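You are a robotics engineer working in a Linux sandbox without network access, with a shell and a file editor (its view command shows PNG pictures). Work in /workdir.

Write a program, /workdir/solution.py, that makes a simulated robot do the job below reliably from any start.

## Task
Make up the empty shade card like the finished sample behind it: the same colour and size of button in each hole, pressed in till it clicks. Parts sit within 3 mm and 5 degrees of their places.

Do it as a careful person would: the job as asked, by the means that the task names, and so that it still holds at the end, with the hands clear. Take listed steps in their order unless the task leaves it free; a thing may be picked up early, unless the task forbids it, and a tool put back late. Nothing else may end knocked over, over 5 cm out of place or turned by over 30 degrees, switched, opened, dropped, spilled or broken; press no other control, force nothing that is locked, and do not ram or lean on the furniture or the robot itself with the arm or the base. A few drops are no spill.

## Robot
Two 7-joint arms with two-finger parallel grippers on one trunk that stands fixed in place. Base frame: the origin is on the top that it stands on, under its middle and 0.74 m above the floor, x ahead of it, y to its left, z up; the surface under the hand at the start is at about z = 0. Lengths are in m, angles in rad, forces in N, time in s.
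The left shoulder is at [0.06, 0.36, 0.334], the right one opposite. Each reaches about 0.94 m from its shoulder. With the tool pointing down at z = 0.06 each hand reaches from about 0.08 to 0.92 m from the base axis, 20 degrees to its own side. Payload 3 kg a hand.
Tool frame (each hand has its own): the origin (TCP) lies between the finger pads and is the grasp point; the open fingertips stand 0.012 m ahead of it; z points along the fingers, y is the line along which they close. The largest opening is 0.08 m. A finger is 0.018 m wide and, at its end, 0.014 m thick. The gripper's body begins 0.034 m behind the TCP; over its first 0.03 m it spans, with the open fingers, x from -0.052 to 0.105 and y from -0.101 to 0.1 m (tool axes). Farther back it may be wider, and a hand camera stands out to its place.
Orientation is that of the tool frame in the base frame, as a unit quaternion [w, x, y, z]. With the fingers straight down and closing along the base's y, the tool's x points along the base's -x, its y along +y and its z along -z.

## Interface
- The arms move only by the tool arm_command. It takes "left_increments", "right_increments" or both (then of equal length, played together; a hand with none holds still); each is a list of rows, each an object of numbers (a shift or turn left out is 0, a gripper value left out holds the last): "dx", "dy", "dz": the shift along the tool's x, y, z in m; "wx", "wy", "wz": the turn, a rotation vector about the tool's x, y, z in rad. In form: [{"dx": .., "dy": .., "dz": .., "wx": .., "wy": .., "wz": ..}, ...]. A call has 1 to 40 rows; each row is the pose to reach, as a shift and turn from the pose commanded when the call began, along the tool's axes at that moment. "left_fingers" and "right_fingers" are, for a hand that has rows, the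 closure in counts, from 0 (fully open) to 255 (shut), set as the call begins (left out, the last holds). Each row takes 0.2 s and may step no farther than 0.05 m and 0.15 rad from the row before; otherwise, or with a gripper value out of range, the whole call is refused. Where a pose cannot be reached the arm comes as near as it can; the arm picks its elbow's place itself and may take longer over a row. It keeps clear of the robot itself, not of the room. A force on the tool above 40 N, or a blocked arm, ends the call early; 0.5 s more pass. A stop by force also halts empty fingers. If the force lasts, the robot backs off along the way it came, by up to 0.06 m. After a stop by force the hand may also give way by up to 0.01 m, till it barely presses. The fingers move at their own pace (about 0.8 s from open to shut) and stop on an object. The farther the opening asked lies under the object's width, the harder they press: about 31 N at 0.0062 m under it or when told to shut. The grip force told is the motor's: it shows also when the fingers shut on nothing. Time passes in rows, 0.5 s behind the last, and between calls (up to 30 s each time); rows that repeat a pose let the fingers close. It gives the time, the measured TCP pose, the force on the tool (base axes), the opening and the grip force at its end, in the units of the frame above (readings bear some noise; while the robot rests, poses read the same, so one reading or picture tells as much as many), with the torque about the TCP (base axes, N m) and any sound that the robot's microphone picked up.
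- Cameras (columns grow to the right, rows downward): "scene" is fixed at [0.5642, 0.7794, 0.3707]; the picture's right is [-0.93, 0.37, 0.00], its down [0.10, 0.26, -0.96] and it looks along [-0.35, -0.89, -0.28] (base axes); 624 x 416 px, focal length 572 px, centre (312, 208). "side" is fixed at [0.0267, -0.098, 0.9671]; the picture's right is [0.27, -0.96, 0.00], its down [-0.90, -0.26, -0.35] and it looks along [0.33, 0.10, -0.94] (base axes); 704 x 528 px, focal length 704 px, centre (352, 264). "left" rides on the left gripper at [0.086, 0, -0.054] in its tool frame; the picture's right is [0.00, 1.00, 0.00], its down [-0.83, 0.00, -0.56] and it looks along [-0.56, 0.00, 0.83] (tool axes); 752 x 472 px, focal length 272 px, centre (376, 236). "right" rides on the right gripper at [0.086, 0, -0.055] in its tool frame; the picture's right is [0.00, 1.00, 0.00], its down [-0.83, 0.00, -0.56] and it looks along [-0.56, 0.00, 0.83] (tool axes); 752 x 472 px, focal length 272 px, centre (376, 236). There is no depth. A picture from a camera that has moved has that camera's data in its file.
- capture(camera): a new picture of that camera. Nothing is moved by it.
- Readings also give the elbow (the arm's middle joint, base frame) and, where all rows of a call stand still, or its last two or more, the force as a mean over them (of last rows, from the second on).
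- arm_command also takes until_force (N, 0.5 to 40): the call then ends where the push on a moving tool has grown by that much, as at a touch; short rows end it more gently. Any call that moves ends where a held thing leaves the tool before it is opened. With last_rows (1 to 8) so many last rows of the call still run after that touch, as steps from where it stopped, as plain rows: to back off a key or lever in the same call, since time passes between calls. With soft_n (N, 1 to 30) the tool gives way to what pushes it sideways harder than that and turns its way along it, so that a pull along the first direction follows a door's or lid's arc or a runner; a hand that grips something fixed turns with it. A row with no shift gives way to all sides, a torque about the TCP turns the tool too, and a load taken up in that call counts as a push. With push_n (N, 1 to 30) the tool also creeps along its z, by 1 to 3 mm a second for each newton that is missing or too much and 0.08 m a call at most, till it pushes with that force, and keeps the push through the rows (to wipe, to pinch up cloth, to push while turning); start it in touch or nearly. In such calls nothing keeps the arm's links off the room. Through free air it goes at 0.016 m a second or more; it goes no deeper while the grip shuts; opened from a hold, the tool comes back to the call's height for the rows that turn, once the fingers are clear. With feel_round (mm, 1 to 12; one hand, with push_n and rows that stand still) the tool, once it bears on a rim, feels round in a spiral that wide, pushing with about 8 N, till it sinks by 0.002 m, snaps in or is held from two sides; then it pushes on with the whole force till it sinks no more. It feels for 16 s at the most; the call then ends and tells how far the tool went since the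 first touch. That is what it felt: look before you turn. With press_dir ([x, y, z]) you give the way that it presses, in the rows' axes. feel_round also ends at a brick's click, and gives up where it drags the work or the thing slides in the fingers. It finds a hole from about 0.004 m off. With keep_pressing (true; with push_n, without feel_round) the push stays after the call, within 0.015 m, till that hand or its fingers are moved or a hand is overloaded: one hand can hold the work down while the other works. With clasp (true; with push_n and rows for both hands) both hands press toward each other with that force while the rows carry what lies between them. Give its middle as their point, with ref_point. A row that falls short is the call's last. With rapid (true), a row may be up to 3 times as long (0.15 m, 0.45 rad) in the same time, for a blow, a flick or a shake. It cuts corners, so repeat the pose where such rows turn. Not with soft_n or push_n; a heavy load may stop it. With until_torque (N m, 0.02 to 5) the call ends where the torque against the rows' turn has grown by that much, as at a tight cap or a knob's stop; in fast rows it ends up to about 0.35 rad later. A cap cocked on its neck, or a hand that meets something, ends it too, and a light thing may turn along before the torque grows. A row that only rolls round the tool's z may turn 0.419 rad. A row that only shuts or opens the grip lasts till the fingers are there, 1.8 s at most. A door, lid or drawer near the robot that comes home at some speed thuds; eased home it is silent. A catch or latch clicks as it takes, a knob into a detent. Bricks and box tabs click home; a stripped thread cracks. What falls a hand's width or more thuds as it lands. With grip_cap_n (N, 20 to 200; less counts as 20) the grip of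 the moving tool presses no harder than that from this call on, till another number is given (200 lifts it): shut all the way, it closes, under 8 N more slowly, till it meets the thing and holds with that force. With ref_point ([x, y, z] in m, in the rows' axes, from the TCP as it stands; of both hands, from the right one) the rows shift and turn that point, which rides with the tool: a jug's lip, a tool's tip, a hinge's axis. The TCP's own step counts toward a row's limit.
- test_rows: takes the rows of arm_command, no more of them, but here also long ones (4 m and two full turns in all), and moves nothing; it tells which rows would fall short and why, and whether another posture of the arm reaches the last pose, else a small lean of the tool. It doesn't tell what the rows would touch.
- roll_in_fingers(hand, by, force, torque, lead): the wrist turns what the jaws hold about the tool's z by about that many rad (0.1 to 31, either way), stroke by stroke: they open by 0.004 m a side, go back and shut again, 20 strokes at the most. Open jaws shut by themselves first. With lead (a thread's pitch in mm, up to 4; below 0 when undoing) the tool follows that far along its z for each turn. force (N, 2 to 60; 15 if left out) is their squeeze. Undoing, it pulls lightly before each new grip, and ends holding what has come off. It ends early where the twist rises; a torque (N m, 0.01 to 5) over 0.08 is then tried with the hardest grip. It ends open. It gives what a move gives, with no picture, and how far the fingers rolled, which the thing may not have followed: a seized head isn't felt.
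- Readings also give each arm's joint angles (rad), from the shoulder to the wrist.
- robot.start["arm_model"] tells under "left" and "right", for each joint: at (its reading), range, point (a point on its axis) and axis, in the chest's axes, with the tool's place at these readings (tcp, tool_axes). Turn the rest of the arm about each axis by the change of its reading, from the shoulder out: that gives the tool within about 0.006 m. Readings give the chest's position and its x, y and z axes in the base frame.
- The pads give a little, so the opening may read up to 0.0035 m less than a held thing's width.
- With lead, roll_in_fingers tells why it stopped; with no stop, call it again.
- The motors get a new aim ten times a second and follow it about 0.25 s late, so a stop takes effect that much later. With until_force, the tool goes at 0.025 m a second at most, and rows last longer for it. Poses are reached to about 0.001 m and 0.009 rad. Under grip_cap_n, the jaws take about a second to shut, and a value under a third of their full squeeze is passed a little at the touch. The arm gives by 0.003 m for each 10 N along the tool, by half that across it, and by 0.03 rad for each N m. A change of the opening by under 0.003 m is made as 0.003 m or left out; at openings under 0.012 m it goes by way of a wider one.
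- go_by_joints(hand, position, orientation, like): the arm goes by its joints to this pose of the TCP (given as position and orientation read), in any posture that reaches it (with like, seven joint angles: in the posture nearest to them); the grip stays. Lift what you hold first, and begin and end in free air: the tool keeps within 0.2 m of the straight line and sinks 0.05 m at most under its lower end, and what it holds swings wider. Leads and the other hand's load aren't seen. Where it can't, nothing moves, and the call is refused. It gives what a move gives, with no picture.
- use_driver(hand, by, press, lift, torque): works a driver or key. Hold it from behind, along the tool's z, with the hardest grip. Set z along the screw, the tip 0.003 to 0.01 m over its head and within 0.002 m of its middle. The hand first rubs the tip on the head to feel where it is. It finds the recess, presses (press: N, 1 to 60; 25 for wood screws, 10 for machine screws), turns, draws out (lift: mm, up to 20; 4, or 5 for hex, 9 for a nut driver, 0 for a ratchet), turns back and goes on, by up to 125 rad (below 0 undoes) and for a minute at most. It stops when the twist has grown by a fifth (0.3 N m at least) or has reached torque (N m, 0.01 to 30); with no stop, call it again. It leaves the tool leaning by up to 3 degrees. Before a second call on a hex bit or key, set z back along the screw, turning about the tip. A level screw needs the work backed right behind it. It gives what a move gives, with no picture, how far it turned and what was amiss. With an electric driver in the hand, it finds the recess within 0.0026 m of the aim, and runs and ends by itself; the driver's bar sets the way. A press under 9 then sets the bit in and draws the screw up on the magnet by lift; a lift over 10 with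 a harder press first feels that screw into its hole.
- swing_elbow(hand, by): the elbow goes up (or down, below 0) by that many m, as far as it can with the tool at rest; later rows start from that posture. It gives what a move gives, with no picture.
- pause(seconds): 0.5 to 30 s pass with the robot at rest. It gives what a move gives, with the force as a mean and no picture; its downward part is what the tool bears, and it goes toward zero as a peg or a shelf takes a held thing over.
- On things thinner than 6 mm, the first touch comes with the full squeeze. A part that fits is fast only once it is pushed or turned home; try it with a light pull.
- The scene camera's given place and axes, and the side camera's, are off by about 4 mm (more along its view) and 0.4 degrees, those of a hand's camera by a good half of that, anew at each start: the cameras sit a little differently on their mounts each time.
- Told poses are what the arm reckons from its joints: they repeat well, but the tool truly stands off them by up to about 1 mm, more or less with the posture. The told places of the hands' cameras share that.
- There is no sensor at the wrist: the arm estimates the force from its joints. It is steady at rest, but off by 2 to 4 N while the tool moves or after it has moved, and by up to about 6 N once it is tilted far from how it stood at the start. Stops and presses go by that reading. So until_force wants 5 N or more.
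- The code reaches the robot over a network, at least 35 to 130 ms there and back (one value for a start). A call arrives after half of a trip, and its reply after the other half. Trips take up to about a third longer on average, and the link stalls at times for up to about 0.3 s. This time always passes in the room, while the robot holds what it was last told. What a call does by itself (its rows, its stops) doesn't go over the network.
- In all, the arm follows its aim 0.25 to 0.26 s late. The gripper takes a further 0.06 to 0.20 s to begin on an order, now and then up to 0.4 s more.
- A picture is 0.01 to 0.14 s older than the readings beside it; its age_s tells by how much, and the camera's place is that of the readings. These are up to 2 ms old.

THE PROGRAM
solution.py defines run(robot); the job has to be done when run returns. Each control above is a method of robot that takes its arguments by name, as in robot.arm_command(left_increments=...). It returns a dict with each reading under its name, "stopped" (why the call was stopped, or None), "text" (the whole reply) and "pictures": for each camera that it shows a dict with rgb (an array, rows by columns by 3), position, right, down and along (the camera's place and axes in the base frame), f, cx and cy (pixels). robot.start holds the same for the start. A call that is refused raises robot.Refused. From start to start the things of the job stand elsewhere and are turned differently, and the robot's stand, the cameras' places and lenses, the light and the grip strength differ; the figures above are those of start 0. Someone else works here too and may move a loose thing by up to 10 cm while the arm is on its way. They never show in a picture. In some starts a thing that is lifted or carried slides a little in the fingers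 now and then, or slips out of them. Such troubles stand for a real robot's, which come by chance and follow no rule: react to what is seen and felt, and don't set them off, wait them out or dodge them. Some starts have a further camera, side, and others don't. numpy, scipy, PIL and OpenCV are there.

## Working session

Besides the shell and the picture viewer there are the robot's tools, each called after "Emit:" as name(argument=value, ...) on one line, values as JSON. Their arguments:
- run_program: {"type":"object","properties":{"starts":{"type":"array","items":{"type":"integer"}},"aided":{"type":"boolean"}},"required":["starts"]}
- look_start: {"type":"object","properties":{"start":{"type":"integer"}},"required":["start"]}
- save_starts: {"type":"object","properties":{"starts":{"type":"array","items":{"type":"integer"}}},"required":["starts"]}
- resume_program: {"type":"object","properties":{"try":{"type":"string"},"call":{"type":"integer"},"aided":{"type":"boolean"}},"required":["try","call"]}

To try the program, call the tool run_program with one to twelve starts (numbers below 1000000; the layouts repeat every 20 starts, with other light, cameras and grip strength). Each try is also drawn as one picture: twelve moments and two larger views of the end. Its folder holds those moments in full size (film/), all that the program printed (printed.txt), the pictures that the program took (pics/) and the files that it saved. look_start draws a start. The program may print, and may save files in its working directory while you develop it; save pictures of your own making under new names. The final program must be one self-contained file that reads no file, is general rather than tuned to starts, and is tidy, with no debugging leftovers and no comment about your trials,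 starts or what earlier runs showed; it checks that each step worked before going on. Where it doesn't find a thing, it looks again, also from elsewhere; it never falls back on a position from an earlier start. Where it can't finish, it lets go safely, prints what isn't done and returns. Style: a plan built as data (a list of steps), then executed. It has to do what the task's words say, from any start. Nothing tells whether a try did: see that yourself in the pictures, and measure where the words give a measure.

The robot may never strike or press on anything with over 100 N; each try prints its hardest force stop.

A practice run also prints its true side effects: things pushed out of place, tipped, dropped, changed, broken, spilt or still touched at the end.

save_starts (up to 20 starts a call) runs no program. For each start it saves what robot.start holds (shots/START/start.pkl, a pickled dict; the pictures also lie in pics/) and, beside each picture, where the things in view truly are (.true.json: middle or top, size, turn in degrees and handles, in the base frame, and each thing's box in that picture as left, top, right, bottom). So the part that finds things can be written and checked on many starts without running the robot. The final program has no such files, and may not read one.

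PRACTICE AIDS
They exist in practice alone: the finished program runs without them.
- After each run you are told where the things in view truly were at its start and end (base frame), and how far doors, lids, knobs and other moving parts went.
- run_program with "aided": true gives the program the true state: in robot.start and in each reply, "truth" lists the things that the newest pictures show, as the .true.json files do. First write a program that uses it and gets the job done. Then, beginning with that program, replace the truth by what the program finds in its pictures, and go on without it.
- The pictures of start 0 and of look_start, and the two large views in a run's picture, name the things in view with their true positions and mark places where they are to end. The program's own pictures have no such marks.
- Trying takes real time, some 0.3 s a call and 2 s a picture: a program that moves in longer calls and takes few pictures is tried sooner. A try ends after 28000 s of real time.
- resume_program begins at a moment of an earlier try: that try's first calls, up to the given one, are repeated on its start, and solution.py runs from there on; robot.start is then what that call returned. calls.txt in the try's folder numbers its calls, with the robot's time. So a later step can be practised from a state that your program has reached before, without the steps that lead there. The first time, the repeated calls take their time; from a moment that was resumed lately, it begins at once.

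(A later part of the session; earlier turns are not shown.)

```bash
cd /workdir && ls && wc -l src/* dev/* && cat src/a_head.py
```

```text
__pycache__
dev
pics
runs
shots
solution.py
src
start0
    150 src/a_head.py
    397 src/b_vision.py
    125 src/c_arm.py
    337 src/d_job.py
   3849 dev/a.png
   7496 dev/b.png
     34 dev/base.py
      2 dev/build.sh
   1085 dev/c.png
     15 dev/g1.py
     24 dev/g2.py
      8 dev/g3.py
     25 dev/g4.py
     18 dev/g5.py
   1378 dev/m_left0.jpg
   1149 dev/m_left1.jpg
   1538 dev/m_right0.jpg
   1717 dev/m_right1.jpg
   1722 dev/m_scene0.jpg
   1465 dev/m_scene1.jpg
   1548 dev/m_side0.jpg
   1509 dev/m_side1.jpg
     10 dev/mont.py
     19 dev/sum.py
     23 dev/t1.py
     29 dev/t2.py
     30 dev/t3.py
     20 dev/t4.py
     23 dev/t5.py
     26 dev/t6.py
     53 dev/vis0.py
     20 dev/wrap.py
  25844 total
"""Make up the empty shade card like the finished sample.

The hand cameras are calibrated on the card's eyelets and the sample is read.
For each hole the matching button is then taken from its block, lined up with
the eyelet in one picture, and pressed in until the snap is heard.

A thing on the table has a place (x, y, yaw). A hand has a pose (x, y, z, yaw,
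lean): at yaw = lean = 0 it points down with its camera on the robot's side,
and a positive lean tips it about its closing axis so that the camera rises.
"""
from dataclasses import dataclass
from functools import cached_property
from itertools import permutations, product

import cv2
import numpy as np
from scipy.optimize import least_squares
from scipy.spatial.transform import Rotation

# The buttons. A button's origin is the middle of its head's underside.
SIZES = {"small": 0.018, "medium": 0.023, "large": 0.028}
HEAD, DOME, CHAMFER, DOME_SHARE = 0.008, 0.010, 0.0009, 0.79
SHANK, SHANK_RADIUS = 0.007, 0.0028
# Hue and its spread in degrees, and the least saturation.
COLOURS = {"pink": (333, 19, 0.30), "teal": (168, 26, 0.33),
           "purple": (262, 24, 0.20), "orange": (27, 12, 0.64)}

# The cards, with the header along +y. Cells count row by row from the header.
CARD_HALF, CARD_TOP = np.array([0.110, 0.095]), 0.014
PITCH = np.array([0.048, 0.047])
CELLS = np.array([(-0.066, 0.028) + PITCH * (column, -row)
                  for row in range(3) for column in range(4)])
HEADER = np.array(list(product(np.linspace(-0.095, 0.095, 14), np.linspace(0.063, 0.084, 5))))
EYELET_RADIUS = 0.0063
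SAMPLE_LEAN, SAMPLE_MIDDLE, SAMPLE_TOP = np.radians(60), 0.101, 0.184
SAMPLE_FRONT, SAMPLE_BACK = -0.065, 0.088

# The wooden blocks that the buttons stand in.
BLOCK_HALF, BLOCK_TOP = np.array([0.105, 0.050]), 0.012
SOCKETS = np.array(list(product((-0.084, -0.028, 0.028, 0.084), (-0.029, 0.029))))

# The robot.
FULL_OPENING, FINGERTIP, FINGER_THICKNESS = 0.08, 0.012, 0.014
SHOULDERS = {"left": np.array([0.06, 0.36]), "right": np.array([0.06, -0.36])}
UP = np.array([0.0, 0.0, 1.0])


class Trouble(Exception):
    """A step did not work; the message tells what was seen or felt."""


# ---------------------------------------------------------------- geometry

def wrap(angle):
    return (angle + np.pi) % (2 * np.pi) - np.pi


def length(vectors):
    return np.linalg.norm(vectors, axis=-1)


def bearing(vector):
    return np.arctan2(vector[1], vector[0])


def heading(angle):
    return np.stack([np.cos(angle), np.sin(angle)], axis=-1)


def circle(count):
    return heading(np.arange(count) * 2 * np.pi / count)


def turn(axes, *angles):
    return Rotation.from_euler(axes, angles if len(angles) > 1 else angles[0]).as_matrix()


def lifted(xy, z):
    xy = np.asarray(xy, float)
    return np.concatenate([xy, np.broadcast_to(z, xy.shape[:-1])[..., None]], axis=-1)


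def to_base(place, xy):
    c, s = heading(place[2])
    return np.asarray(xy) @ np.array([[c, s], [-s, c]]) + place[:2]


def to_local(place, xy):
    c, s = heading(place[2])
    return (np.asarray(xy)[..., :2] - place[:2]) @ np.array([[c, -s], [s, c]])


def outside(place, half, xy):
    """How far points lie outside a rectangle (negative inside)."""
    return (np.abs(to_local(place, xy)) - half).max(axis=-1)


def lattice(*ranges):
    return np.stack(np.meshgrid(*ranges, indexing="ij"), axis=-1)


def box_points(low, high, step):
    sides = [np.linspace(a, b, int(np.ceil(abs(b - a) / step)) + 1) for a, b in zip(low, high)]
    return lattice(*sides).reshape(-1, len(sides))


def fit_place(local, seen):
    """The place that best carries local points onto seen ones."""
    a, b = local - local.mean(0), seen - seen.mean(0)
    yaw = np.arctan2((a[:, 0] * b[:, 1] - a[:, 1] * b[:, 0]).sum(), (a * b).sum())
    return np.r_[seen.mean(0) - to_base(np.r_[0, 0, yaw], local.mean(0)), yaw]


def tool_axes(pose):
    return turn("ZY", pose[3], pose[4] + np.pi)


def finger_boxes(opening):
    """Pads, necks and roots of both fingers, as corner pairs in tool axes."""
    inner = opening / 2
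    parts = [(0.009, 0.0, FINGER_THICKNESS, FINGERTIP, -0.008),
             (0.010, 0.008, 0.027, -0.008, -0.026),
             (0.011, 0.011, 0.028, -0.026, -0.045)]
    return [((-half, side * (inner + near), front), (half, side * (inner + far), back))
            for half, near, far, front, back in parts for side in (1, -1)]


def hand_points(opening):
    """Points that fill the fingers, the gripper's body and its camera."""
    body = [((-0.032, -0.103, -0.034), (0.032, 0.103, -0.11)),
            ((-0.052, -0.025, -0.034), (0.105, 0.025, -0.08)),
            ((-0.055, -0.055, -0.11), (0.055, 0.055, -0.22))]
    return np.vstack([box_points(*box, 0.005) for box in finger_boxes(opening)]
                     + [box_points(*box, 0.016) for box in body])


def button_points(diameter, shank=False):
    """Points whose convex hull is a button, in its own axes."""
    radius = diameter / 2
    rings = [(radius - CHAMFER, 0.0), (radius, CHAMFER), (radius, HEAD - CHAMFER),
             (radius - CHAMFER, HEAD), (0.3 * radius, DOME - 0.0003)]
    if shank:
        rings += [(SHANK_RADIUS, CHAMFER - SHANK), (SHANK_RADIUS - CHAMFER, -SHANK)]
    return np.vstack([lifted(circle(64) * r, z) for r, z in rings])


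def nearest_size(diameter):
    return min(SIZES, key=lambda name: abs(SIZES[name] - diameter))
```

```bash
cd /workdir && cat src/b_vision.py
```

```text
# ------------------------------------------------------------------ seeing

OUTWARD = circle(40)
EDGE_GLOSS = 0.35  # pixels of a glossy button's outline that mirror its surroundings
TABLE_STEP = 0.001
TABLE = lattice(np.arange(0.0, 0.70, TABLE_STEP), np.arange(-0.52, 0.52, TABLE_STEP))


@dataclass(eq=False)
class Blob:
    """A patch of button colour; extent is its reach along each OUTWARD direction."""
    colour: str
    centre: np.ndarray
    extent: np.ndarray
    area: float


@dataclass(eq=False)
class Button:
    colour: str
    size: str
    origin: np.ndarray

    @property
    def kind(self):
        return self.size, self.colour


class View:
    """A hand camera's picture; mount corrects the camera's told place and axes."""

    def __init__(self, picture, mount, in_the_way=()):
        self.picture = picture
        self.focal = picture["f"]
        self.middle = np.array([picture["cx"], picture["cy"]]) - 0.5
        self.set_mount(mount)
        self.hidden = np.ones(picture["rgb"].shape[:2], np.uint8)
        self.hidden[2:-2, 2:-2] = 0
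        for points in in_the_way:
            hull = cv2.convexHull(np.round(self.project(points)).astype(np.int32))
            cv2.fillConvexPoly(self.hidden, hull, 1)
            cv2.polylines(self.hidden, [hull], True, 1, 7)

    def set_mount(self, mount):
        told = np.stack([self.picture[key] for key in ("right", "down", "along")], axis=1)
        self.position = self.picture["position"] + told @ mount[:3]
        self.axes = told @ Rotation.from_rotvec(mount[3:6]).as_matrix()
        return self

    def project(self, points):
        local = (points - self.position) @ self.axes
        return self.middle + self.focal * local[..., :2] / np.maximum(local[..., 2:], 0.005)

    def ray(self, pixels):
        return lifted((pixels - self.middle) / self.focal, 1.0) @ self.axes.T

    def at_height(self, pixels, z):
        ray = self.ray(pixels)
        return self.position + ray * (z - self.position[2]) / np.minimum(ray[..., 2:], -1e-3)

    def read(self, image, pixels):
        """An image's values at fractional pixels, zero beyond its border."""
        grid = np.atleast_2d(pixels).astype(np.float32)
        grid = grid.reshape(-1, grid.shape[-2], 2)
        values = cv2.remap(image, grid, None, cv2.INTER_LINEAR)
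        return values.reshape(pixels.shape[:-1] + image.shape[2:])

    def covers(self, mask, points):
        return self.read(mask.astype(np.float32), self.project(points)) > 0.5

    def shows(self, points):
        return self.covers(self.hidden == 0, points)

    def shows_disc(self, centre, radius):
        return self.shows(centre + lifted(np.vstack([circle(12) * radius, (0, 0)]), 0.0)).all()

    @cached_property
    def rgb(self):
        """The picture from 0 to 1, white-balanced on its brighter part."""
        rgb = np.asarray(self.picture["rgb"], np.float32) / 255
        pixels = rgb[::4, ::4].reshape(-1, 3) + 1e-3
        level = pixels.min(axis=1)
        low, high = np.percentile(level, (60, 90))
        pale = pixels[(level >= low) & (level <= high)]
        white = np.median(pale / pale.mean(axis=1, keepdims=True), axis=0)
        return rgb / np.clip(white, 0.85, 1.15)

    @cached_property
    def hsv(self):
        return cv2.split(cv2.cvtColor(cv2.GaussianBlur(self.rgb, (0, 0), 0.6), cv2.COLOR_RGB2HSV))

    def tinted(self, hue, spread, saturation):
        h, s, v = self.hsv
        return (np.abs((h - hue + 180) % 360 - 180) < spread) & (s > saturation) & (s * v > 0.04)

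    @cached_property
    def masks(self):
        return {name: self.tinted(*shade) for name, shade in COLOURS.items()}

    @cached_property
    def wood(self):
        return self.tinted(32, 20, 0.22) & ~self.masks["orange"]

    @cached_property
    def navy(self):
        return self.tinted(220, 30, 0.15)

    @cached_property
    def blobs(self):
        found = []
        for colour, mask in self.masks.items():
            mask = cv2.morphologyEx(mask.astype(np.uint8), cv2.MORPH_OPEN, disc(1))
            mask = cv2.morphologyEx(mask, cv2.MORPH_CLOSE, disc(2))
            for outline in cv2.findContours(mask, cv2.RETR_EXTERNAL, cv2.CHAIN_APPROX_NONE)[0]:
                hull = cv2.convexHull(outline)
                m = cv2.moments(hull)
                if m["m00"] > 30 and cv2.contourArea(outline) > 0.45 * m["m00"]:
                    centre = np.array([m["m10"], m["m01"]]) / m["m00"]
                    found.append(Blob(colour, centre, self.edge_extent(hull[:, 0]), m["m00"]))
        return found

    def edge_extent(self, hull):
        """Refine a hull's extent to where the colour is half way to its surroundings'."""
        reach = hull @ OUTWARD.T
        weights = np.exp(2 * (reach - reach.max(axis=0)))
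        tips = weights.T @ hull / weights.sum(axis=0)[:, None]
        steps = np.arange(5.0, -4.0, -0.25)
        lines = tips[:, None] + steps[:, None] * OUTWARD[:, None]
        sideways = OUTWARD[:, None, ::-1] * (1, -1)
        colours = np.mean([self.read(self.rgb, lines + k * sideways) for k in (-1, 0, 1)], axis=0)
        ground = colours[:, steps > 3.4].mean(axis=1, keepdims=True) + 0.01
        ground /= length(ground)[..., None]
        unlike = length(colours - (colours * ground).sum(axis=2, keepdims=True) * ground)
        half = np.median(unlike[:, steps < -0.5], axis=1, keepdims=True) / 2
        edge = steps[((unlike >= half) & (steps < 3.4)).argmax(axis=1)] + 0.125
        return (tips * OUTWARD).sum(axis=1) + edge

    @cached_property
    def edges(self):
        """Edge directions as doubled-angle vectors, long where an edge stands out."""
        level = cv2.GaussianBlur(np.log(self.rgb + 0.05), (0, 0), 0.6)
        du, dv = (cv2.Scharr(level, -1, *order, scale=1 / 32) for order in ((1, 0), (0, 1)))
        vectors = np.dstack([(du ** 2 - dv ** 2).mean(axis=2), (2 * du * dv).mean(axis=2)])
        nearby = cv2.dilate(length(vectors), disc(2))
        return vectors / (nearby + 0.02 ** 2)[..., None]

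    def extent(self, points):
        return (self.project(points) @ OUTWARD.T).max(axis=0)


def disc(radius):
    return cv2.getStructuringElement(cv2.MORPH_ELLIPSE, (2 * radius + 1,) * 2)


def peak_offset(before, peak, after):
    return np.clip(0.5 * (before - after) / np.minimum(before - 2 * peak + after, -1e-9), -1, 1)


def find_eyelet(view, xy, search=0.005):
    """The middle of the brass eyelet near a point of the card, or None."""
    if not view.shows_disc(lifted(xy, CARD_TOP), 0.009):
        return None
    step, half = 0.00025, 33
    slack = round(search / step)
    offsets = lattice(*[np.arange(-half - slack, half + slack + 1) * step] * 2)
    patch = view.read(view.rgb, view.project(lifted(xy + offsets, CARD_TOP)))
    blue = np.log(patch[..., 2] + 0.03)
    blue -= blue.mean()
    radius = length(offsets)[slack:-slack, slack:-slack]
    band = ((radius > EYELET_RADIUS - 0.001) & (radius < 0.008)).astype(np.float32)
    edge = np.tanh((radius - EYELET_RADIUS) / 0.0006).astype(np.float32)
    edge = (edge - (edge * band).sum() / band.sum()) * band

    def slide(image, kernel):
        return cv2.matchTemplate(image, kernel, cv2.TM_CCORR)

    spread = np.maximum(slide(blue ** 2, band) - slide(blue, band) ** 2 / band.sum(), 0)
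    score = slide(blue, edge) / np.sqrt((spread + band.sum() * 0.04 ** 2) * (edge ** 2).sum())
    i, j = np.unravel_index(score.argmax(), score.shape)
    if score[i, j] < 0.7 or min(i, j) == 0 or max(i, j) == 2 * slack:
        return None
    shift = (i + peak_offset(*score[i - 1:i + 2, j]), j + peak_offset(*score[i, j - 1:j + 2]))
    return xy + (np.array(shift) - slack) * step


def find_eyelets(view, card, search=0.005):
    found = {cell: find_eyelet(view, xy, search) for cell, xy in enumerate(to_base(card, CELLS))}
    return {cell: xy for cell, xy in found.items() if xy is not None}


def fit_on_plane(view, blob, origin, axes):
    """Origin, diameter and misfit (m) of a button that stands on a known plane."""
    def misfit(x):
        points = origin + (button_points(x[2]) + (x[0], x[1], 0)) @ axes.T
        return view.extent(points) - EDGE_GLOSS - blob.extent

    fit = least_squares(misfit, [0.0, 0.0, SIZES["medium"]], x_scale=0.001, max_nfev=8)
    pixel = length(origin - view.position) / view.focal
    return origin + axes[:, :2] @ fit.x[:2], fit.x[2], fit.fun.std() * pixel


def standing_buttons(view, z, near=None, within=np.inf):
    """The fully shown buttons, taken to stand upright on a surface at height z."""
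    found = []
    for blob in view.blobs:
        guess = lifted(view.at_height(blob.centre, z + HEAD / 2)[:2], z)
        if length(guess - view.position) > 0.55:
            continue
        if near is not None and length(guess[:2] - near[:2]) > within:
            continue
        origin, diameter, misfit = fit_on_plane(view, blob, guess, np.eye(3))
        if (0.011 < diameter < 0.033 and misfit < 0.0015
                and view.shows_disc(origin + UP * HEAD / 2, diameter / 2 + 0.001)):
            found.append(Button(blob.colour, nearest_size(diameter), origin))
    return found


def match_rims(view, origin, axes, diameter, slack):
    """Slide a button's outline and rims over the picture's edges, by slack pixels.

    Returns the best score and the pixel where the button's origin then lies.
    """
    hull = view.project(origin + button_points(diameter) @ axes.T)
    pixels, normals = [hull[(hull @ OUTWARD.T).argmax(axis=0)]], [OUTWARD]
    if (view.position - origin) @ axes[:, 2] > HEAD:
        for radius in (diameter / 2 - CHAMFER, diameter / 2 * DOME_SHARE):
            rim = view.project(origin + lifted(circle(32) * radius, HEAD) @ axes.T)
            pixels.append(rim)
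            normals.append((np.roll(rim, -1, axis=0) - np.roll(rim, 1, axis=0))[:, ::-1] * (1, -1))
    pixels, normals = np.vstack(pixels), heading(2 * bearing(np.vstack(normals).T))
    best = np.zeros(2)
    for reach, step in ((np.ceil(slack), 1.0), ((0.75, 0.75), 0.25)):
        shifts = best + box_points(-np.array(reach), reach, step)
        scores = (view.read(view.edges, pixels + shifts[:, None]) * normals).sum(axis=2).mean(axis=1)
        best = shifts[scores.argmax()]
    return scores.max(), view.project(origin) + best


def measure_button(view, rough):
    """A standing button's size and exact origin from a close view, or None."""
    slack = 0.005 * view.focal / length(rough.origin - view.position)
    matches = {size: match_rims(view, rough.origin, np.eye(3), diameter, (slack, slack))
               for size, diameter in SIZES.items()}
    size = max(matches, key=lambda name: matches[name][0])
    score, pixel = matches[size]
    if score < 0.25:
        return None
    return Button(rough.colour, size, view.at_height(pixel, rough.origin[2]))


def dark_spots(view):
    """Small dark spots on a pale, even ground at the card's height."""
    pixels = view.project(lifted(TABLE, CARD_TOP))
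    grey = np.log(view.read(view.rgb, pixels).mean(axis=2) + 0.03)
    ring = disc(14).astype(np.float32) - np.pad(disc(9), 5)
    ring /= ring.sum()
    around = cv2.filter2D(grey, -1, ring)
    uneven = np.sqrt(np.maximum(cv2.filter2D(grey ** 2, -1, ring) - around ** 2, 0))
    score = around - cv2.GaussianBlur(grey, (0, 0), 2.0) - 1.5 * uneven
    pale = cv2.filter2D(view.read(view.hsv[1], pixels), -1, ring) < 0.25
    return TABLE[(score == cv2.dilate(score, disc(10))) & (score > 0.25) & pale]


def header_share(view, card):
    """How much of the shown part of the header is navy, or None if little is shown."""
    points = lifted(to_base(card, HEADER), CARD_TOP)
    shown = view.shows(points)
    return view.covers(view.navy, points)[shown].mean() if shown.sum() >= 20 else None


def find_card(view):
    """The card's place, from its grid of holes or buttons and its header, or None."""
    marks = np.array([*dark_spots(view),
                      *(button.origin[:2] for button in standing_buttons(view, CARD_TOP))])
    best, best_score = None, 0.0
    for a, b in permutations(marks, 2):
        if abs(length(b - a) - PITCH[0]) > 0.004:
            continue
        for anchor in CELLS:
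            place = fit_place(np.array([anchor, anchor + (PITCH[0], 0)]), np.array([a, b]))
            gaps = length(to_base(place, CELLS)[:, None] - marks)
            hit = gaps.min(axis=1) < 0.007
            if hit.sum() < max(9, best_score - 2):
                continue
            place = fit_place(CELLS[hit], marks[gaps.argmin(axis=1)[hit]])
            share = header_share(view, place) or 0.0
            if share > 0.35 and hit.sum() + 2 * share > best_score:
                best, best_score = place, hit.sum() + 2 * share
    return best


def fit_mount(views, card):
    """A camera's mount correction, the card's place and the misfit in pixels."""
    sightings = []
    for view in views:
        eyelets = find_eyelets(view, card, search=0.011)
        if len(eyelets) >= 4:
            pixels = view.project(lifted(list(eyelets.values()), CARD_TOP))
            sightings.append((view, CELLS[list(eyelets)], pixels))
    if len(sightings) < len(views):
        raise Trouble("the card's eyelets are not where they were expected")

    def misfit(x):
        gaps = [view.set_mount(x).project(lifted(to_base(x[6:], cells), CARD_TOP)) - pixels
                for view, cells, pixels in sightings]
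        return np.r_[np.vstack(gaps).ravel(), x[:3] * 100, x[3:6] * 60]

    fit = least_squares(misfit, np.r_[np.zeros(6), card], loss="soft_l1", x_scale=0.001)
    return fit.x[:6], fit.x[6:], np.abs(fit.fun).mean()


def find_blocks(view):
    """Places of the wooden blocks that the view shows whole."""
    points = lifted(TABLE, BLOCK_TOP / 2)
    wood = view.covers(view.wood | np.any(list(view.masks.values()), axis=0), points)
    wood = cv2.morphologyEx(wood.astype(np.uint8), cv2.MORPH_CLOSE, disc(2))
    corners = box_points((*-BLOCK_HALF, 0.0), (*BLOCK_HALF, BLOCK_TOP), 1.0)
    found = []
    for outline in cv2.findContours(wood, cv2.RETR_EXTERNAL, cv2.CHAIN_APPROX_NONE)[0]:
        if not 0.8 < cv2.contourArea(outline) * TABLE_STEP ** 2 / (4 * BLOCK_HALF.prod()) < 1.5:
            continue
        solid = cv2.drawContours(np.zeros_like(wood), [outline], 0, 1, cv2.FILLED)
        solid = cv2.morphologyEx(solid, cv2.MORPH_OPEN, disc(22)) > 0
        patch = TABLE[solid]
        centre, sides, angle = cv2.minAreaRect((patch * 1000).astype(np.float32))
        place = np.r_[np.array(centre) / 1000, np.radians(angle + 90 * (sides[0] < sides[1]))]
        box = lifted(to_base(place, corners[:, :2]), corners[:, 2])
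        expected = np.ptp(to_local(place, view.at_height(view.project(box), BLOCK_TOP / 2)), axis=0)
        if (np.abs(np.sort(sides)[::-1] / 1000 - expected).max() < 0.012
                and view.covers(view.wood, lifted(patch[::20], BLOCK_TOP)).mean() > 0.5):
            found.append(place)
    return found


def socket_is_empty(view, xy):
    """Whether bare wood shows all round a block's hole."""
    return view.covers(view.wood, lifted(xy + circle(16) * 0.007, BLOCK_TOP)).mean() > 0.9


def bare_table(view):
    """Where the view shows nothing but the plain table top."""
    grey = cv2.GaussianBlur(np.log(view.rgb.mean(axis=2) + 0.05), (0, 0), 0.8)
    busy = (np.abs(grey - cv2.GaussianBlur(grey, (0, 0), 2.5)) > 0.04) | (view.hsv[1] > 0.3)
    busy = cv2.morphologyEx(busy.astype(np.uint8), cv2.MORPH_CLOSE, disc(9))
    return view.covers((busy | view.hidden) == 0, lifted(TABLE, 0.0))


def sample_face(place):
    """Middle and axes of the sample card's face."""
    return lifted(place[:2], SAMPLE_MIDDLE), turn("ZX", place[2], SAMPLE_LEAN)


def on_sample(place, xy, height=0.0):
    middle, axes = sample_face(place)
    return middle + lifted(xy, height) @ axes.T


def find_sample(view):
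    """The sample's place, from its leaning grid of buttons and red header, or None."""
    centres = np.array([blob.centre for blob in view.blobs]).reshape(-1, 2)
    heads = on_sample(np.zeros(3), CELLS, HEAD / 2)
    red = view.tinted(0, 15, 0.4)

    def gaps(place):
        to_blobs = view.project(on_sample(place, CELLS, HEAD / 2))[:, None] - centres
        return to_blobs[np.arange(len(CELLS)), length(to_blobs).argmin(axis=1)]

    best, best_score = None, 0.0
    for cell in (0, 1, 2, 4, 5, 6, 8, 9, 10):
        for a, b in permutations(view.at_height(centres, heads[cell, 2])[:, :2], 2):
            if abs(length(b - a) - PITCH[0]) > 0.005 or abs(wrap(bearing(b - a) + np.pi / 2)) > 1.2:
                continue
            place = fit_place(heads[cell:cell + 2, :2], np.array([a, b]))
            hit = length(gaps(place)) < 7
            if hit.sum() >= 8 and hit.sum() > best_score:
                place = least_squares(lambda x: gaps(x)[hit].ravel(), place, x_scale=0.01).x
                if view.covers(red, on_sample(place, HEADER)).mean() > 0.3:
                    best, best_score = place, hit.sum()
    return best


def read_sample_cells(view, place):
    """(size, colour) for each of the sample's cells that shows clearly."""
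    kinds = {}
    for cell, xy in enumerate(CELLS):
        head = view.project(on_sample(place, xy, HEAD / 2))
        blob = min(view.blobs, key=lambda blob: length(blob.centre - head))
        seat = on_sample(place, xy)
        origin, diameter, misfit = fit_on_plane(view, blob, seat, sample_face(place)[1])
        size = nearest_size(diameter)
        rim = on_sample(place, xy + circle(12) * (diameter / 2 + 0.002), HEAD / 2)
        if (length(origin - seat) < 0.004 and misfit < 0.001
                and abs(diameter - SIZES[size]) < 0.002 and view.shows(rim).all()):
            kinds[cell] = (size, blob.colour)
    return kinds
```

```bash
cd /workdir && cat src/c_arm.py && cat dev/build.sh dev/wrap.py
```

```text
# ------------------------------------------------------------------ moving

@dataclass
class Load:
    """A held button: its origin in tool axes, and the lean that holds it upright."""
    colour: str
    size: str
    offset: np.ndarray
    lean: float

    @property
    def kind(self):
        return self.size, self.colour


def between(start, waypoints, step, turn_step):
    """Poses along straight lines through the waypoints, no farther apart than the steps."""
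    poses = []
    for goal in waypoints:
        change = goal - start
        count = max(length(change[:3]) / step, length(change[3:]) / turn_step, 1)
        poses += list(np.linspace(start, goal, int(np.ceil(count)) + 1)[1:])
        start = goal
    return poses


def raised(pose, by):
    return pose + (0, 0, by, 0, 0)


def at_least(pose, z):
    return raised(pose, max(0.0, z - pose[2]))


class Arm:
    """One arm, moved by absolute poses."""

    def __init__(self, robot, name):
        self.robot, self.name = robot, name
        self.shoulder = SHOULDERS[name]
        self.side = np.sign(self.shoulder[1])
        self.mount = np.zeros(6)
        self.load = None
        self.note(robot.start)
        self.aim, self.aim_axes = self.position, self.axes
        self.pose = np.r_[self.position, bearing(self.axes[:, 1]) - np.pi / 2, 0.0]

    def note(self, reply):
        w, x, y, z = reply[f"{self.name}_orientation"]
        self.axes = Rotation.from_quat([x, y, z, w]).as_matrix()
        self.position = np.array(reply[f"{self.name}_position"])
        self.opening = reply[f"{self.name}_width"]

    def rows(self, poses):
        rows = []
        for pose in poses:
            shift = (pose[:3] - self.aim) @ self.aim_axes
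            twist = Rotation.from_matrix(self.aim_axes.T @ tool_axes(pose)).as_rotvec()
            rows.append(dict(zip(("dx", "dy", "dz", "wx", "wy", "wz"), np.r_[shift, twist].tolist())))
        return {f"{self.name}_increments": rows}

    def can_follow(self, waypoints):
        try:
            reply = self.robot.test_rows(**self.rows(between(self.pose, waypoints, 0.3, 0.8)))
        except self.robot.Refused:
            return False
        return "short" not in reply["text"]

    def move(self, *waypoints, opening=None, step=0.04, **options):
        """Go through the waypoints; a stop ends the move. Returns the last reply."""
        if opening is not None:
            closure = 255 * (1 - opening / FULL_OPENING)
            options[f"{self.name}_fingers"] = int(np.clip(round(closure), 0, 255))
        poses = between(self.pose, waypoints or [self.pose], step, 0.135)
        for first in range(0, len(poses), 22):
            part = poses[first:first + 22]
            reply = self.robot.arm_command(**self.rows(part), **options)
            self.note(reply)
            self.follow_aim(part, reply["stopped"])
            if reply["stopped"]:
                break
        return reply

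    def follow_aim(self, poses, stopped):
        """Keep track of the commanded pose, which the next rows are counted from."""
        def twist_from(pose):
            return Rotation.from_matrix(tool_axes(pose).T @ self.axes).as_rotvec()

        goal = poses[-1]
        miss, twist = self.position - goal[:3], twist_from(goal)
        if stopped or length(miss) > 0.0025 or length(twist) > 0.025:
            reached = min([self.pose, *poses], key=lambda pose: length(twist_from(pose)))
            self.pose = np.r_[self.position, reached[3:]]
            self.aim, self.aim_axes = self.position, self.axes
        else:
            self.pose = goal
            self.aim = goal[:3] + 0.4 * miss
            self.aim_axes = tool_axes(goal) @ Rotation.from_rotvec(0.4 * twist).as_matrix()

    def go(self, *waypoints, **options):
        """Move through free air, and make sure that the hand arrives."""
        reply = self.move(*waypoints, **options)
        if not reply["stopped"] and length(self.position - waypoints[-1][:3]) > 0.003:
            reply = self.move(waypoints[-1])
        if reply["stopped"] or length(self.position - waypoints[-1][:3]) > 0.006:
            raise Trouble(f"the {self.name} hand did not arrive: {reply['stopped'] or 'fell short'}")

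    def grips(self, size):
        return -0.0038 < self.opening - SIZES[size] < 0.001

    def load_frame(self):
        """Origin and axes of the held button."""
        return (self.position + self.axes @ self.load.offset,
                self.axes @ turn("Y", np.pi - self.load.lean))

    def look(self):
        picture = self.robot.capture(camera=self.name)["pictures"][self.name]
        boxes = [*finger_boxes(self.opening), ((-0.03, -0.1, -0.042), (0.02, 0.1, -0.1))]
        in_the_way = [self.position + box_points(*box, 1.0) @ self.axes.T for box in boxes]
        if self.load:
            origin, axes = self.load_frame()
            in_the_way.append(origin + button_points(SIZES[self.load.size], True) @ axes.T)
        return View(picture, self.mount, in_the_way)


#!/bin/sh
cd /workdir; cat src/[a-z]_*.py dev/wrap.py $1 > solution.py; python3 -m py_compile solution.py


# ---- practice wrapper (not part of the final program)
import pickle as _pk, traceback as _tb
_LOG=[]; _TXT=open('debug.txt','w')
def DEBUG(*a): print(f'[{len(_LOG)}]',*a,file=_TXT,flush=True)
class _Spy:
    def __init__(s,r): s._r=r; s.start=r.start; s.Refused=r.Refused
    def __getattr__(s,n):
        f=getattr(s._r,n)
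        def call(**kw):
            rep=f(**kw); _LOG.append((n,kw,rep))
            if n!='test_rows' and (rep.get('stopped') or rep.get('heard')): DEBUG('   ->',rep.get('t'),str(rep.get('stopped'))[:110],rep.get('heard'))
            if n=='test_rows' and 'short' in rep['text']: DEBUG('   test',rep['text'][:150])
            return rep
        return call
_run=run
def run(robot):
    try: _run(_Spy(robot))
    finally: _pk.dump((robot.start,_LOG),open('log.pkl','wb'))
```

```bash
cd /workdir && cat src/d_job.py
```

```text
# ------------------------------------------------------------ the workplace

CRUISE, ABOVE_ALL = 0.07, 0.23
GRIP_HEIGHT = FINGERTIP + 0.0018  # of the TCP over a button's origin
HUB = np.array([0.33, 0.0])
NEAREST, FARTHEST = 0.272, 0.77  # a hand's working range from its own shoulder
PILLARS = [(SHOULDERS["left"], 0.094), (SHOULDERS["right"], 0.094), (np.array([0.0, 0.005]), 0.08)]
TALL_GAP, LOW_GAP = 0.012, 0.001


class Bench:
    """What is known of the things on the table, and the room that they leave."""

    def __init__(self):
        self.card = self.sample = None
        self.blocks = []
        self.stock = []
        self.wanted = {}
        self.filled = set()
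        self.bare = np.zeros(TABLE.shape[:2], bool)

    def hole(self, cell):
        return lifted(to_base(self.card, CELLS[cell]), CARD_TOP)

    def slabs(self):
        blocks = [(place, BLOCK_HALF, BLOCK_TOP) for place in self.blocks]
        return blocks + ([] if self.card is None else [(self.card, CARD_HALF, CARD_TOP)])

    def tall_gap(self, points):
        """The least gap between points and the sample or the robot's pillars."""
        gaps = [length(points[:, :2] - centre) - radius for centre, radius in PILLARS]
        if self.sample is None:
            gaps.append(points[:, 2] - SAMPLE_TOP)
        else:
            across, depth = to_local(self.sample, points).T
            middle, axes = sample_face(self.sample)
            gaps.append(np.max([np.abs(across) - CARD_HALF[0], depth - SAMPLE_BACK,
                                SAMPLE_FRONT - depth, points[:, 2] - SAMPLE_TOP,
                                (points - middle) @ axes[:, 2] - DOME - 0.004], axis=0))
        return np.min(gaps)

    def button_gap(self, points, apart_from):
        """The least gap between points and the buttons other than the one at a spot."""
        others = [(button.origin, SIZES[button.size]) for button in self.stock]
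        others += [(self.hole(cell), SIZES[self.wanted[cell][0]]) for cell in self.filled]
        points = points[points[:, 2] < 0.04]
        gaps = [np.maximum(length(points[:, :2] - origin[:2]) - diameter / 2,
                           points[:, 2] - origin[2] - DOME)
                for origin, diameter in others if length(origin[:2] - apart_from[:2]) > 0.012]
        return np.min(gaps, initial=1.0)

    def over_clutter(self, points):
        """The share of the hand's low parts that hangs over things of unknown height."""
        low = points[points[:, 2] < 0.12, :2]
        index = np.round((low - TABLE[0, 0]) / TABLE_STEP).astype(int)
        known = self.bare[tuple(np.clip(index, 0, np.array(self.bare.shape) - 1).T)]
        for place, half, _ in self.slabs():
            known |= outside(place, half, low) < 0.02
        return 1 - known.mean() if len(low) else 0.0

    def poses_for(self, arm, origin, offset, lean, opening):
        """(cost, pose) for the ways to bring a point of the hand, at offset, to origin."""
        radial = origin[:2] - arm.shoulder
        if not NEAREST < length(radial) < FARTHEST:
            return []
        hand, found = hand_points(opening), []
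        for swing in np.arange(-2.1, 1.3, 0.15):
            pose = np.r_[origin, bearing(radial) + arm.side * swing, lean]
            pose[:3] -= tool_axes(pose) @ offset
            points = pose[:3] + hand @ tool_axes(pose).T
            tall, low = self.tall_gap(points), self.button_gap(points, origin)
            if tall > TALL_GAP and low > LOW_GAP:
                found.append((0.5 * abs(swing) + 40 * max(0, 0.04 - tall) + 150 * max(0, 0.007 - low)
                              + 10 * self.over_clutter(points) + 3 * abs(length(radial) - 0.42), pose))
        return sorted(found, key=lambda option: option[0])

    def routes(self, arm, goal, opening):
        """Lists of waypoints to a goal that keep the hand clear, the shortest first."""
        def gate(pose, z):
            way = HUB - pose[:2]
            return at_least(pose + np.r_[way * min(1, 0.12 / (length(way) + 1e-6)), 0, 0, 0], z)

        def gap(pose):
            return self.tall_gap(pose[:3] + hand @ tool_axes(pose).T)

        hand, start = hand_points(opening), arm.pose
        leave = [raised(start, 0.012), at_least(start, CRUISE)] if start[2] < CRUISE - 0.012 else []
        arrive = [at_least(goal, CRUISE), goal] if goal[2] < CRUISE else [goal]
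        needed = min(TALL_GAP, gap(start)) - 0.002
        for middle in ([], *([gate(start, z), gate(goal, z)] for z in (CRUISE, 0.15, ABOVE_ALL)),
                       [at_least(start, ABOVE_ALL), at_least(goal, ABOVE_ALL)]):
            route = leave + middle + arrive
            if all(gap(pose) > needed for pose in between(start, route, 0.015, 0.12)):
                yield route


# ------------------------------------------------------------------ the job

class Job:
    def __init__(self, robot):
        self.robot = robot
        self.arms = {name: Arm(robot, name) for name in SHOULDERS}
        self.bench = Bench()
        self.active = None

    # Getting about

    def overlook(self, arm):
        return np.array([0.40, arm.side * 0.13, 0.26, 0.0, 0.42])

    def park(self, arm):
        if arm is self.active and (arm.pose[2] < ABOVE_ALL or arm.side * arm.pose[1] < 0):
            self.travel(arm, [np.r_[HUB + (0.04, arm.side * 0.1), ABOVE_ALL, 0.0, 0.0]])
        arm.go(np.array([0.42, arm.side * 0.38, 0.56, 0.0, 0.0]))
        if arm is self.active:
            self.active = None

    def engage(self, arm):
        """Give the table to one arm; the other waits high up at its own side."""
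        if arm is not self.active:
            if self.active:
                self.park(self.active)
            self.active = arm
            arm.go(self.overlook(arm))

    def travel(self, arm, goals, hover=0.0, opening=None):
        """Go to hover over the first of the goals that can be reached, and return that goal."""
        self.engage(arm)
        for goal in goals[:8]:
            for route in self.bench.routes(arm, raised(goal, hover), opening or arm.opening):
                if arm.can_follow([*route, goal]):
                    arm.go(*route, opening=opening)
                    return goal
        raise Trouble(f"the {arm.name} hand finds no clear way")

    def overviews(self, arm):
        """Views of the whole table, each from another spot."""
        for dx, dy, dz, dlean in ((0, 0, 0, 0), (0.04, -0.12, 0.03, 0.1), (-0.03, 0.08, -0.02, -0.15)):
            pose = self.overlook(arm) + (dx, arm.side * dy, dz, 0, dlean)
            self.engage(arm)
            if length(arm.pose - pose) > 0.01:
                self.travel(arm, [pose], opening=None if arm.load else FULL_OPENING)
            yield arm.look()

    # Looking

    def clear_the_view(self):
        for arm in self.arms.values():
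            self.park(arm)

    def take_stock(self, view):
        """Note the blocks that a view shows, and the buttons in them."""
        bench = self.bench
        buttons = standing_buttons(view, BLOCK_TOP)
        for block in find_blocks(view):
            if not view.shows(lifted(to_base(block, SOCKETS * 1.2), BLOCK_TOP)).all():
                continue
            bench.blocks = [b for b in bench.blocks if length(b[:2] - block[:2]) > 0.16]
            bench.stock = [button for button in bench.stock
                           if any(outside(b, BLOCK_HALF, button.origin) < 0 for b in bench.blocks)]
            bench.blocks.append(block)
            for socket in to_base(block, SOCKETS):
                here = [b for b in buttons if length(b.origin[:2] - socket) < 0.009]
                if here:
                    bench.stock.append(here[0])
                elif not socket_is_empty(view, socket):
                    bench.stock.append(Button("other", "large", lifted(socket, BLOCK_TOP)))

    def survey(self, hand):
        arm = self.arms[hand]
        for view in self.overviews(arm):
            self.take_stock(view)
            self.bench.bare |= bare_table(view)
            card = find_card(view)
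            if card is not None:
                self.bench.card = card
                return view
        raise Trouble("the empty card is not in sight")

    def read_sample(self, hand):
        arm, bench = self.arms[hand], self.bench
        readings = []
        for across, back in ((0, 0), (0, 0), (0.05, 0.02), (-0.05, 0.02), (0.14, 0.05), (-0.14, 0.05)):
            if bench.sample is None:
                pose = np.array([0.42 - back, bench.card[1] + across, ABOVE_ALL, 0.0, -0.3])
            else:
                pose = np.r_[to_base(bench.sample, (across, -0.075 - back)), 0.215,
                             bench.sample[2] + np.pi / 2, -0.35]
            self.travel(arm, [pose], opening=FULL_OPENING)
            view = arm.look()
            place = find_sample(view)
            if place is not None:
                bench.sample = place
                readings += read_sample_cells(view, place).items()
                bench.wanted = dict(r for r in sorted(readings, key=readings.count) if readings.count(r) > 1)
                if len(bench.wanted) == len(CELLS):
                    return
        raise Trouble("the sample could not be read")

    def calibrate(self, hand):
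        """Find how the hand's camera sits, from views of the eyelets at several turns."""
        arm, bench = self.arms[hand], self.bench
        overview = self.survey(hand)
        middle = to_base(bench.card, CELLS.mean(axis=0))
        radial = middle - arm.shoulder
        middle = middle + radial / length(radial) * max(0.015, 0.33 - length(radial))
        views = []
        for swing, z in ((1.1, 0.10), (0.3, 0.07), (-0.6, 0.10)):
            yaw = bearing(radial) + arm.side * swing
            self.travel(arm, [np.r_[middle - (back, 0), z + back, yaw, 0.0] for back in (0, 0.03, 0.06)],
                        opening=FULL_OPENING)
            views.append(arm.look())
        mount, card, misfit = fit_mount(views, bench.card)
        DEBUG('calib', hand, np.round(mount * 1e3, 1), np.round(card, 4), round(misfit, 2))
        if misfit > 0.7 or length(mount[:3]) > 0.012 or length(mount[3:]) > 0.025:
            raise Trouble(f"the {hand} camera's views of the card do not agree")
        arm.mount, bench.card = mount, card
        self.take_stock(overview.set_mount(mount))

    def card_eyelets(self, view):
        """The open holes that a close view shows, if the card still lies where it did."""
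        bench = self.bench
        eyelets = {c: xy for c, xy in find_eyelets(view, bench.card).items() if c not in bench.filled}
        agree = []
        for cell in range(len(CELLS)):
            hole = bench.hole(cell)
            if cell in bench.filled and view.shows_disc(hole + UP * HEAD, 0.007):
                top = hole + lifted(circle(8) * 0.004, HEAD)
                agree.append(view.covers(view.masks[bench.wanted[cell][1]], top).mean() > 0.2)
            elif view.shows_disc(hole, 0.012) and length(hole - view.position) < 0.17:
                agree.append(cell in eyelets)
        share = header_share(view, bench.card)
        DEBUG('card', sum(agree), len(agree), share)
        if agree.count(False) > len(agree) // 6 or (share is not None and share < 0.3):
            return {}
        return eyelets

    # Handling buttons

    def ways_to_take(self, button, cell):
        """(cost, arm, poses) for the arms that can both take a button and bring it to a cell."""
        bench, ways = self.bench, []
        for arm, lean in product(self.arms.values(), (0.0, -0.2)):
            offset = np.array([0.0, 0.0, GRIP_HEIGHT + 0.009 * abs(lean)])
            takes = bench.poses_for(arm, button.origin, offset, lean, SIZES[button.size] + 0.014)
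            puts = takes and bench.poses_for(arm, bench.hole(cell), offset, lean, SIZES[button.size] + 0.004)
            if puts:
                cost = takes[0][0] + puts[0][0] + 20 * abs(lean) + 1.5 * (arm is not self.active)
                ways.append((cost, arm, [pose for _, pose in takes]))
        return sorted(ways, key=lambda way: way[0])

    def fetch(self, cell):
        bench = self.bench
        size, colour = bench.wanted[cell]
        matches = [b for b in bench.stock if b.kind == (size, colour)]
        if not matches:
            self.survey("left"), self.survey("right")
            raise Trouble(f"no {size} {colour} button is in sight")
        button = matches[0]
        ways = self.ways_to_take(button, cell)
        if not ways:
            raise Trouble(f"the {size} {colour} button is out of reach")
        _, arm, poses = ways[0]
        pose = self.travel(arm, poses, hover=0.036, opening=SIZES[size] + 0.014)
        view = arm.look()
        seen = [b for b in standing_buttons(view, BLOCK_TOP, button.origin, 0.015) if b.colour == colour]
        seen = seen and measure_button(view, seen[0])
        if not seen:
            self.survey(arm.name)
            raise Trouble(f"the {size} {colour} button is no longer where it was")
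        DEBUG('seen', arm.name, np.round(pose, 2), seen, np.round((seen.origin - button.origin) * 1e3, 1))
        pose = pose + np.r_[seen.origin - button.origin, 0, 0]
        button.size, button.origin = seen.size, seen.origin
        if seen.size != size:
            raise Trouble(f"seen from close by, the {colour} button is {seen.size}")
        arm.go(raised(pose, 0.02), pose, until_force=12)
        arm.move(opening=0.0)
        if not arm.grips(size):
            arm.move(opening=SIZES[size] + 0.014)
            raise Trouble(f"the fingers did not close on a {size} button")
        bench.stock.remove(button)
        arm.load = Load(colour, size, (seen.origin - arm.position) @ arm.axes * (1, 0, 1), pose[4])

    def measure_load(self, arm, view):
        origin, axes = arm.load_frame()
        score, pixel = match_rims(view, origin, axes, SIZES[arm.load.size], (4, 16))
        seen = view.at_height(pixel, origin[2])
        DEBUG('load', round(score, 2), np.round((seen - origin) @ arm.axes * 1e3, 1), np.round(arm.load.offset * 1e3, 1))
        return seen

    def press(self, cell):
        arm, bench = self.active, self.bench
        load = arm.load
        poses = bench.poses_for(arm, bench.hole(cell), load.offset, load.lean, SIZES[load.size] + 0.004)
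        pose = self.travel(arm, [pose for _, pose in poses], hover=0.032)
        view = arm.look()
        eyelets = self.card_eyelets(view)
        if cell not in eyelets:
            self.survey(arm.name)
            raise Trouble("the card is no longer where it was")
        DEBUG('eyelet', np.round(pose, 2), np.round((eyelets[cell] - bench.hole(cell)[:2]) * 1e3, 1))
        bench.card[:2] += eyelets[cell] - bench.hole(cell)[:2]
        home = np.r_[arm.position + bench.hole(cell) - self.measure_load(arm, view), pose[3:]]
        reply = arm.move(raised(home, 0.015), raised(home, -0.008), until_force=18)
        DEBUG('press', np.round((arm.position - home[:3]) * 1e3, 1), reply.get('heard'), bool(reply['stopped']))
        if "snap" not in reply["text"]:
            raise Trouble("no snap")
        arm.move(opening=arm.opening + 0.0055)
        arm.load = None
        bench.filled.add(cell)

    def fill(self, cell):
        arm = self.active
        if arm and arm.load and not arm.grips(arm.load.size):
            DEBUG('LOST', arm.opening)
            arm.load = None
            arm.look()
        if not (arm and arm.load):
            self.fetch(cell)
        self.press(cell)


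def run(robot):
    job = Job(robot)
    plan = [(job.clear_the_view,), (job.survey, "right"), (job.read_sample, "right"), (job.calibrate, "right"),
            (job.calibrate, "left")] + [(job.fill, cell) for cell in (4, 8, 9, 2, 6, 10, 7, 5, 1, 11, 3, 0)] + [(job.survey, "right"), (job.clear_the_view,)]
    for action, *args in plan:
        for attempt in range(3):
            try:
                DEBUG('STEP', action.__name__, args)
                action(*args)
                break
            except Trouble as trouble:
                print(action.__name__, args, trouble)
                DEBUG('TROUBLE', trouble)
        if job.active and job.active.load:
            return
```

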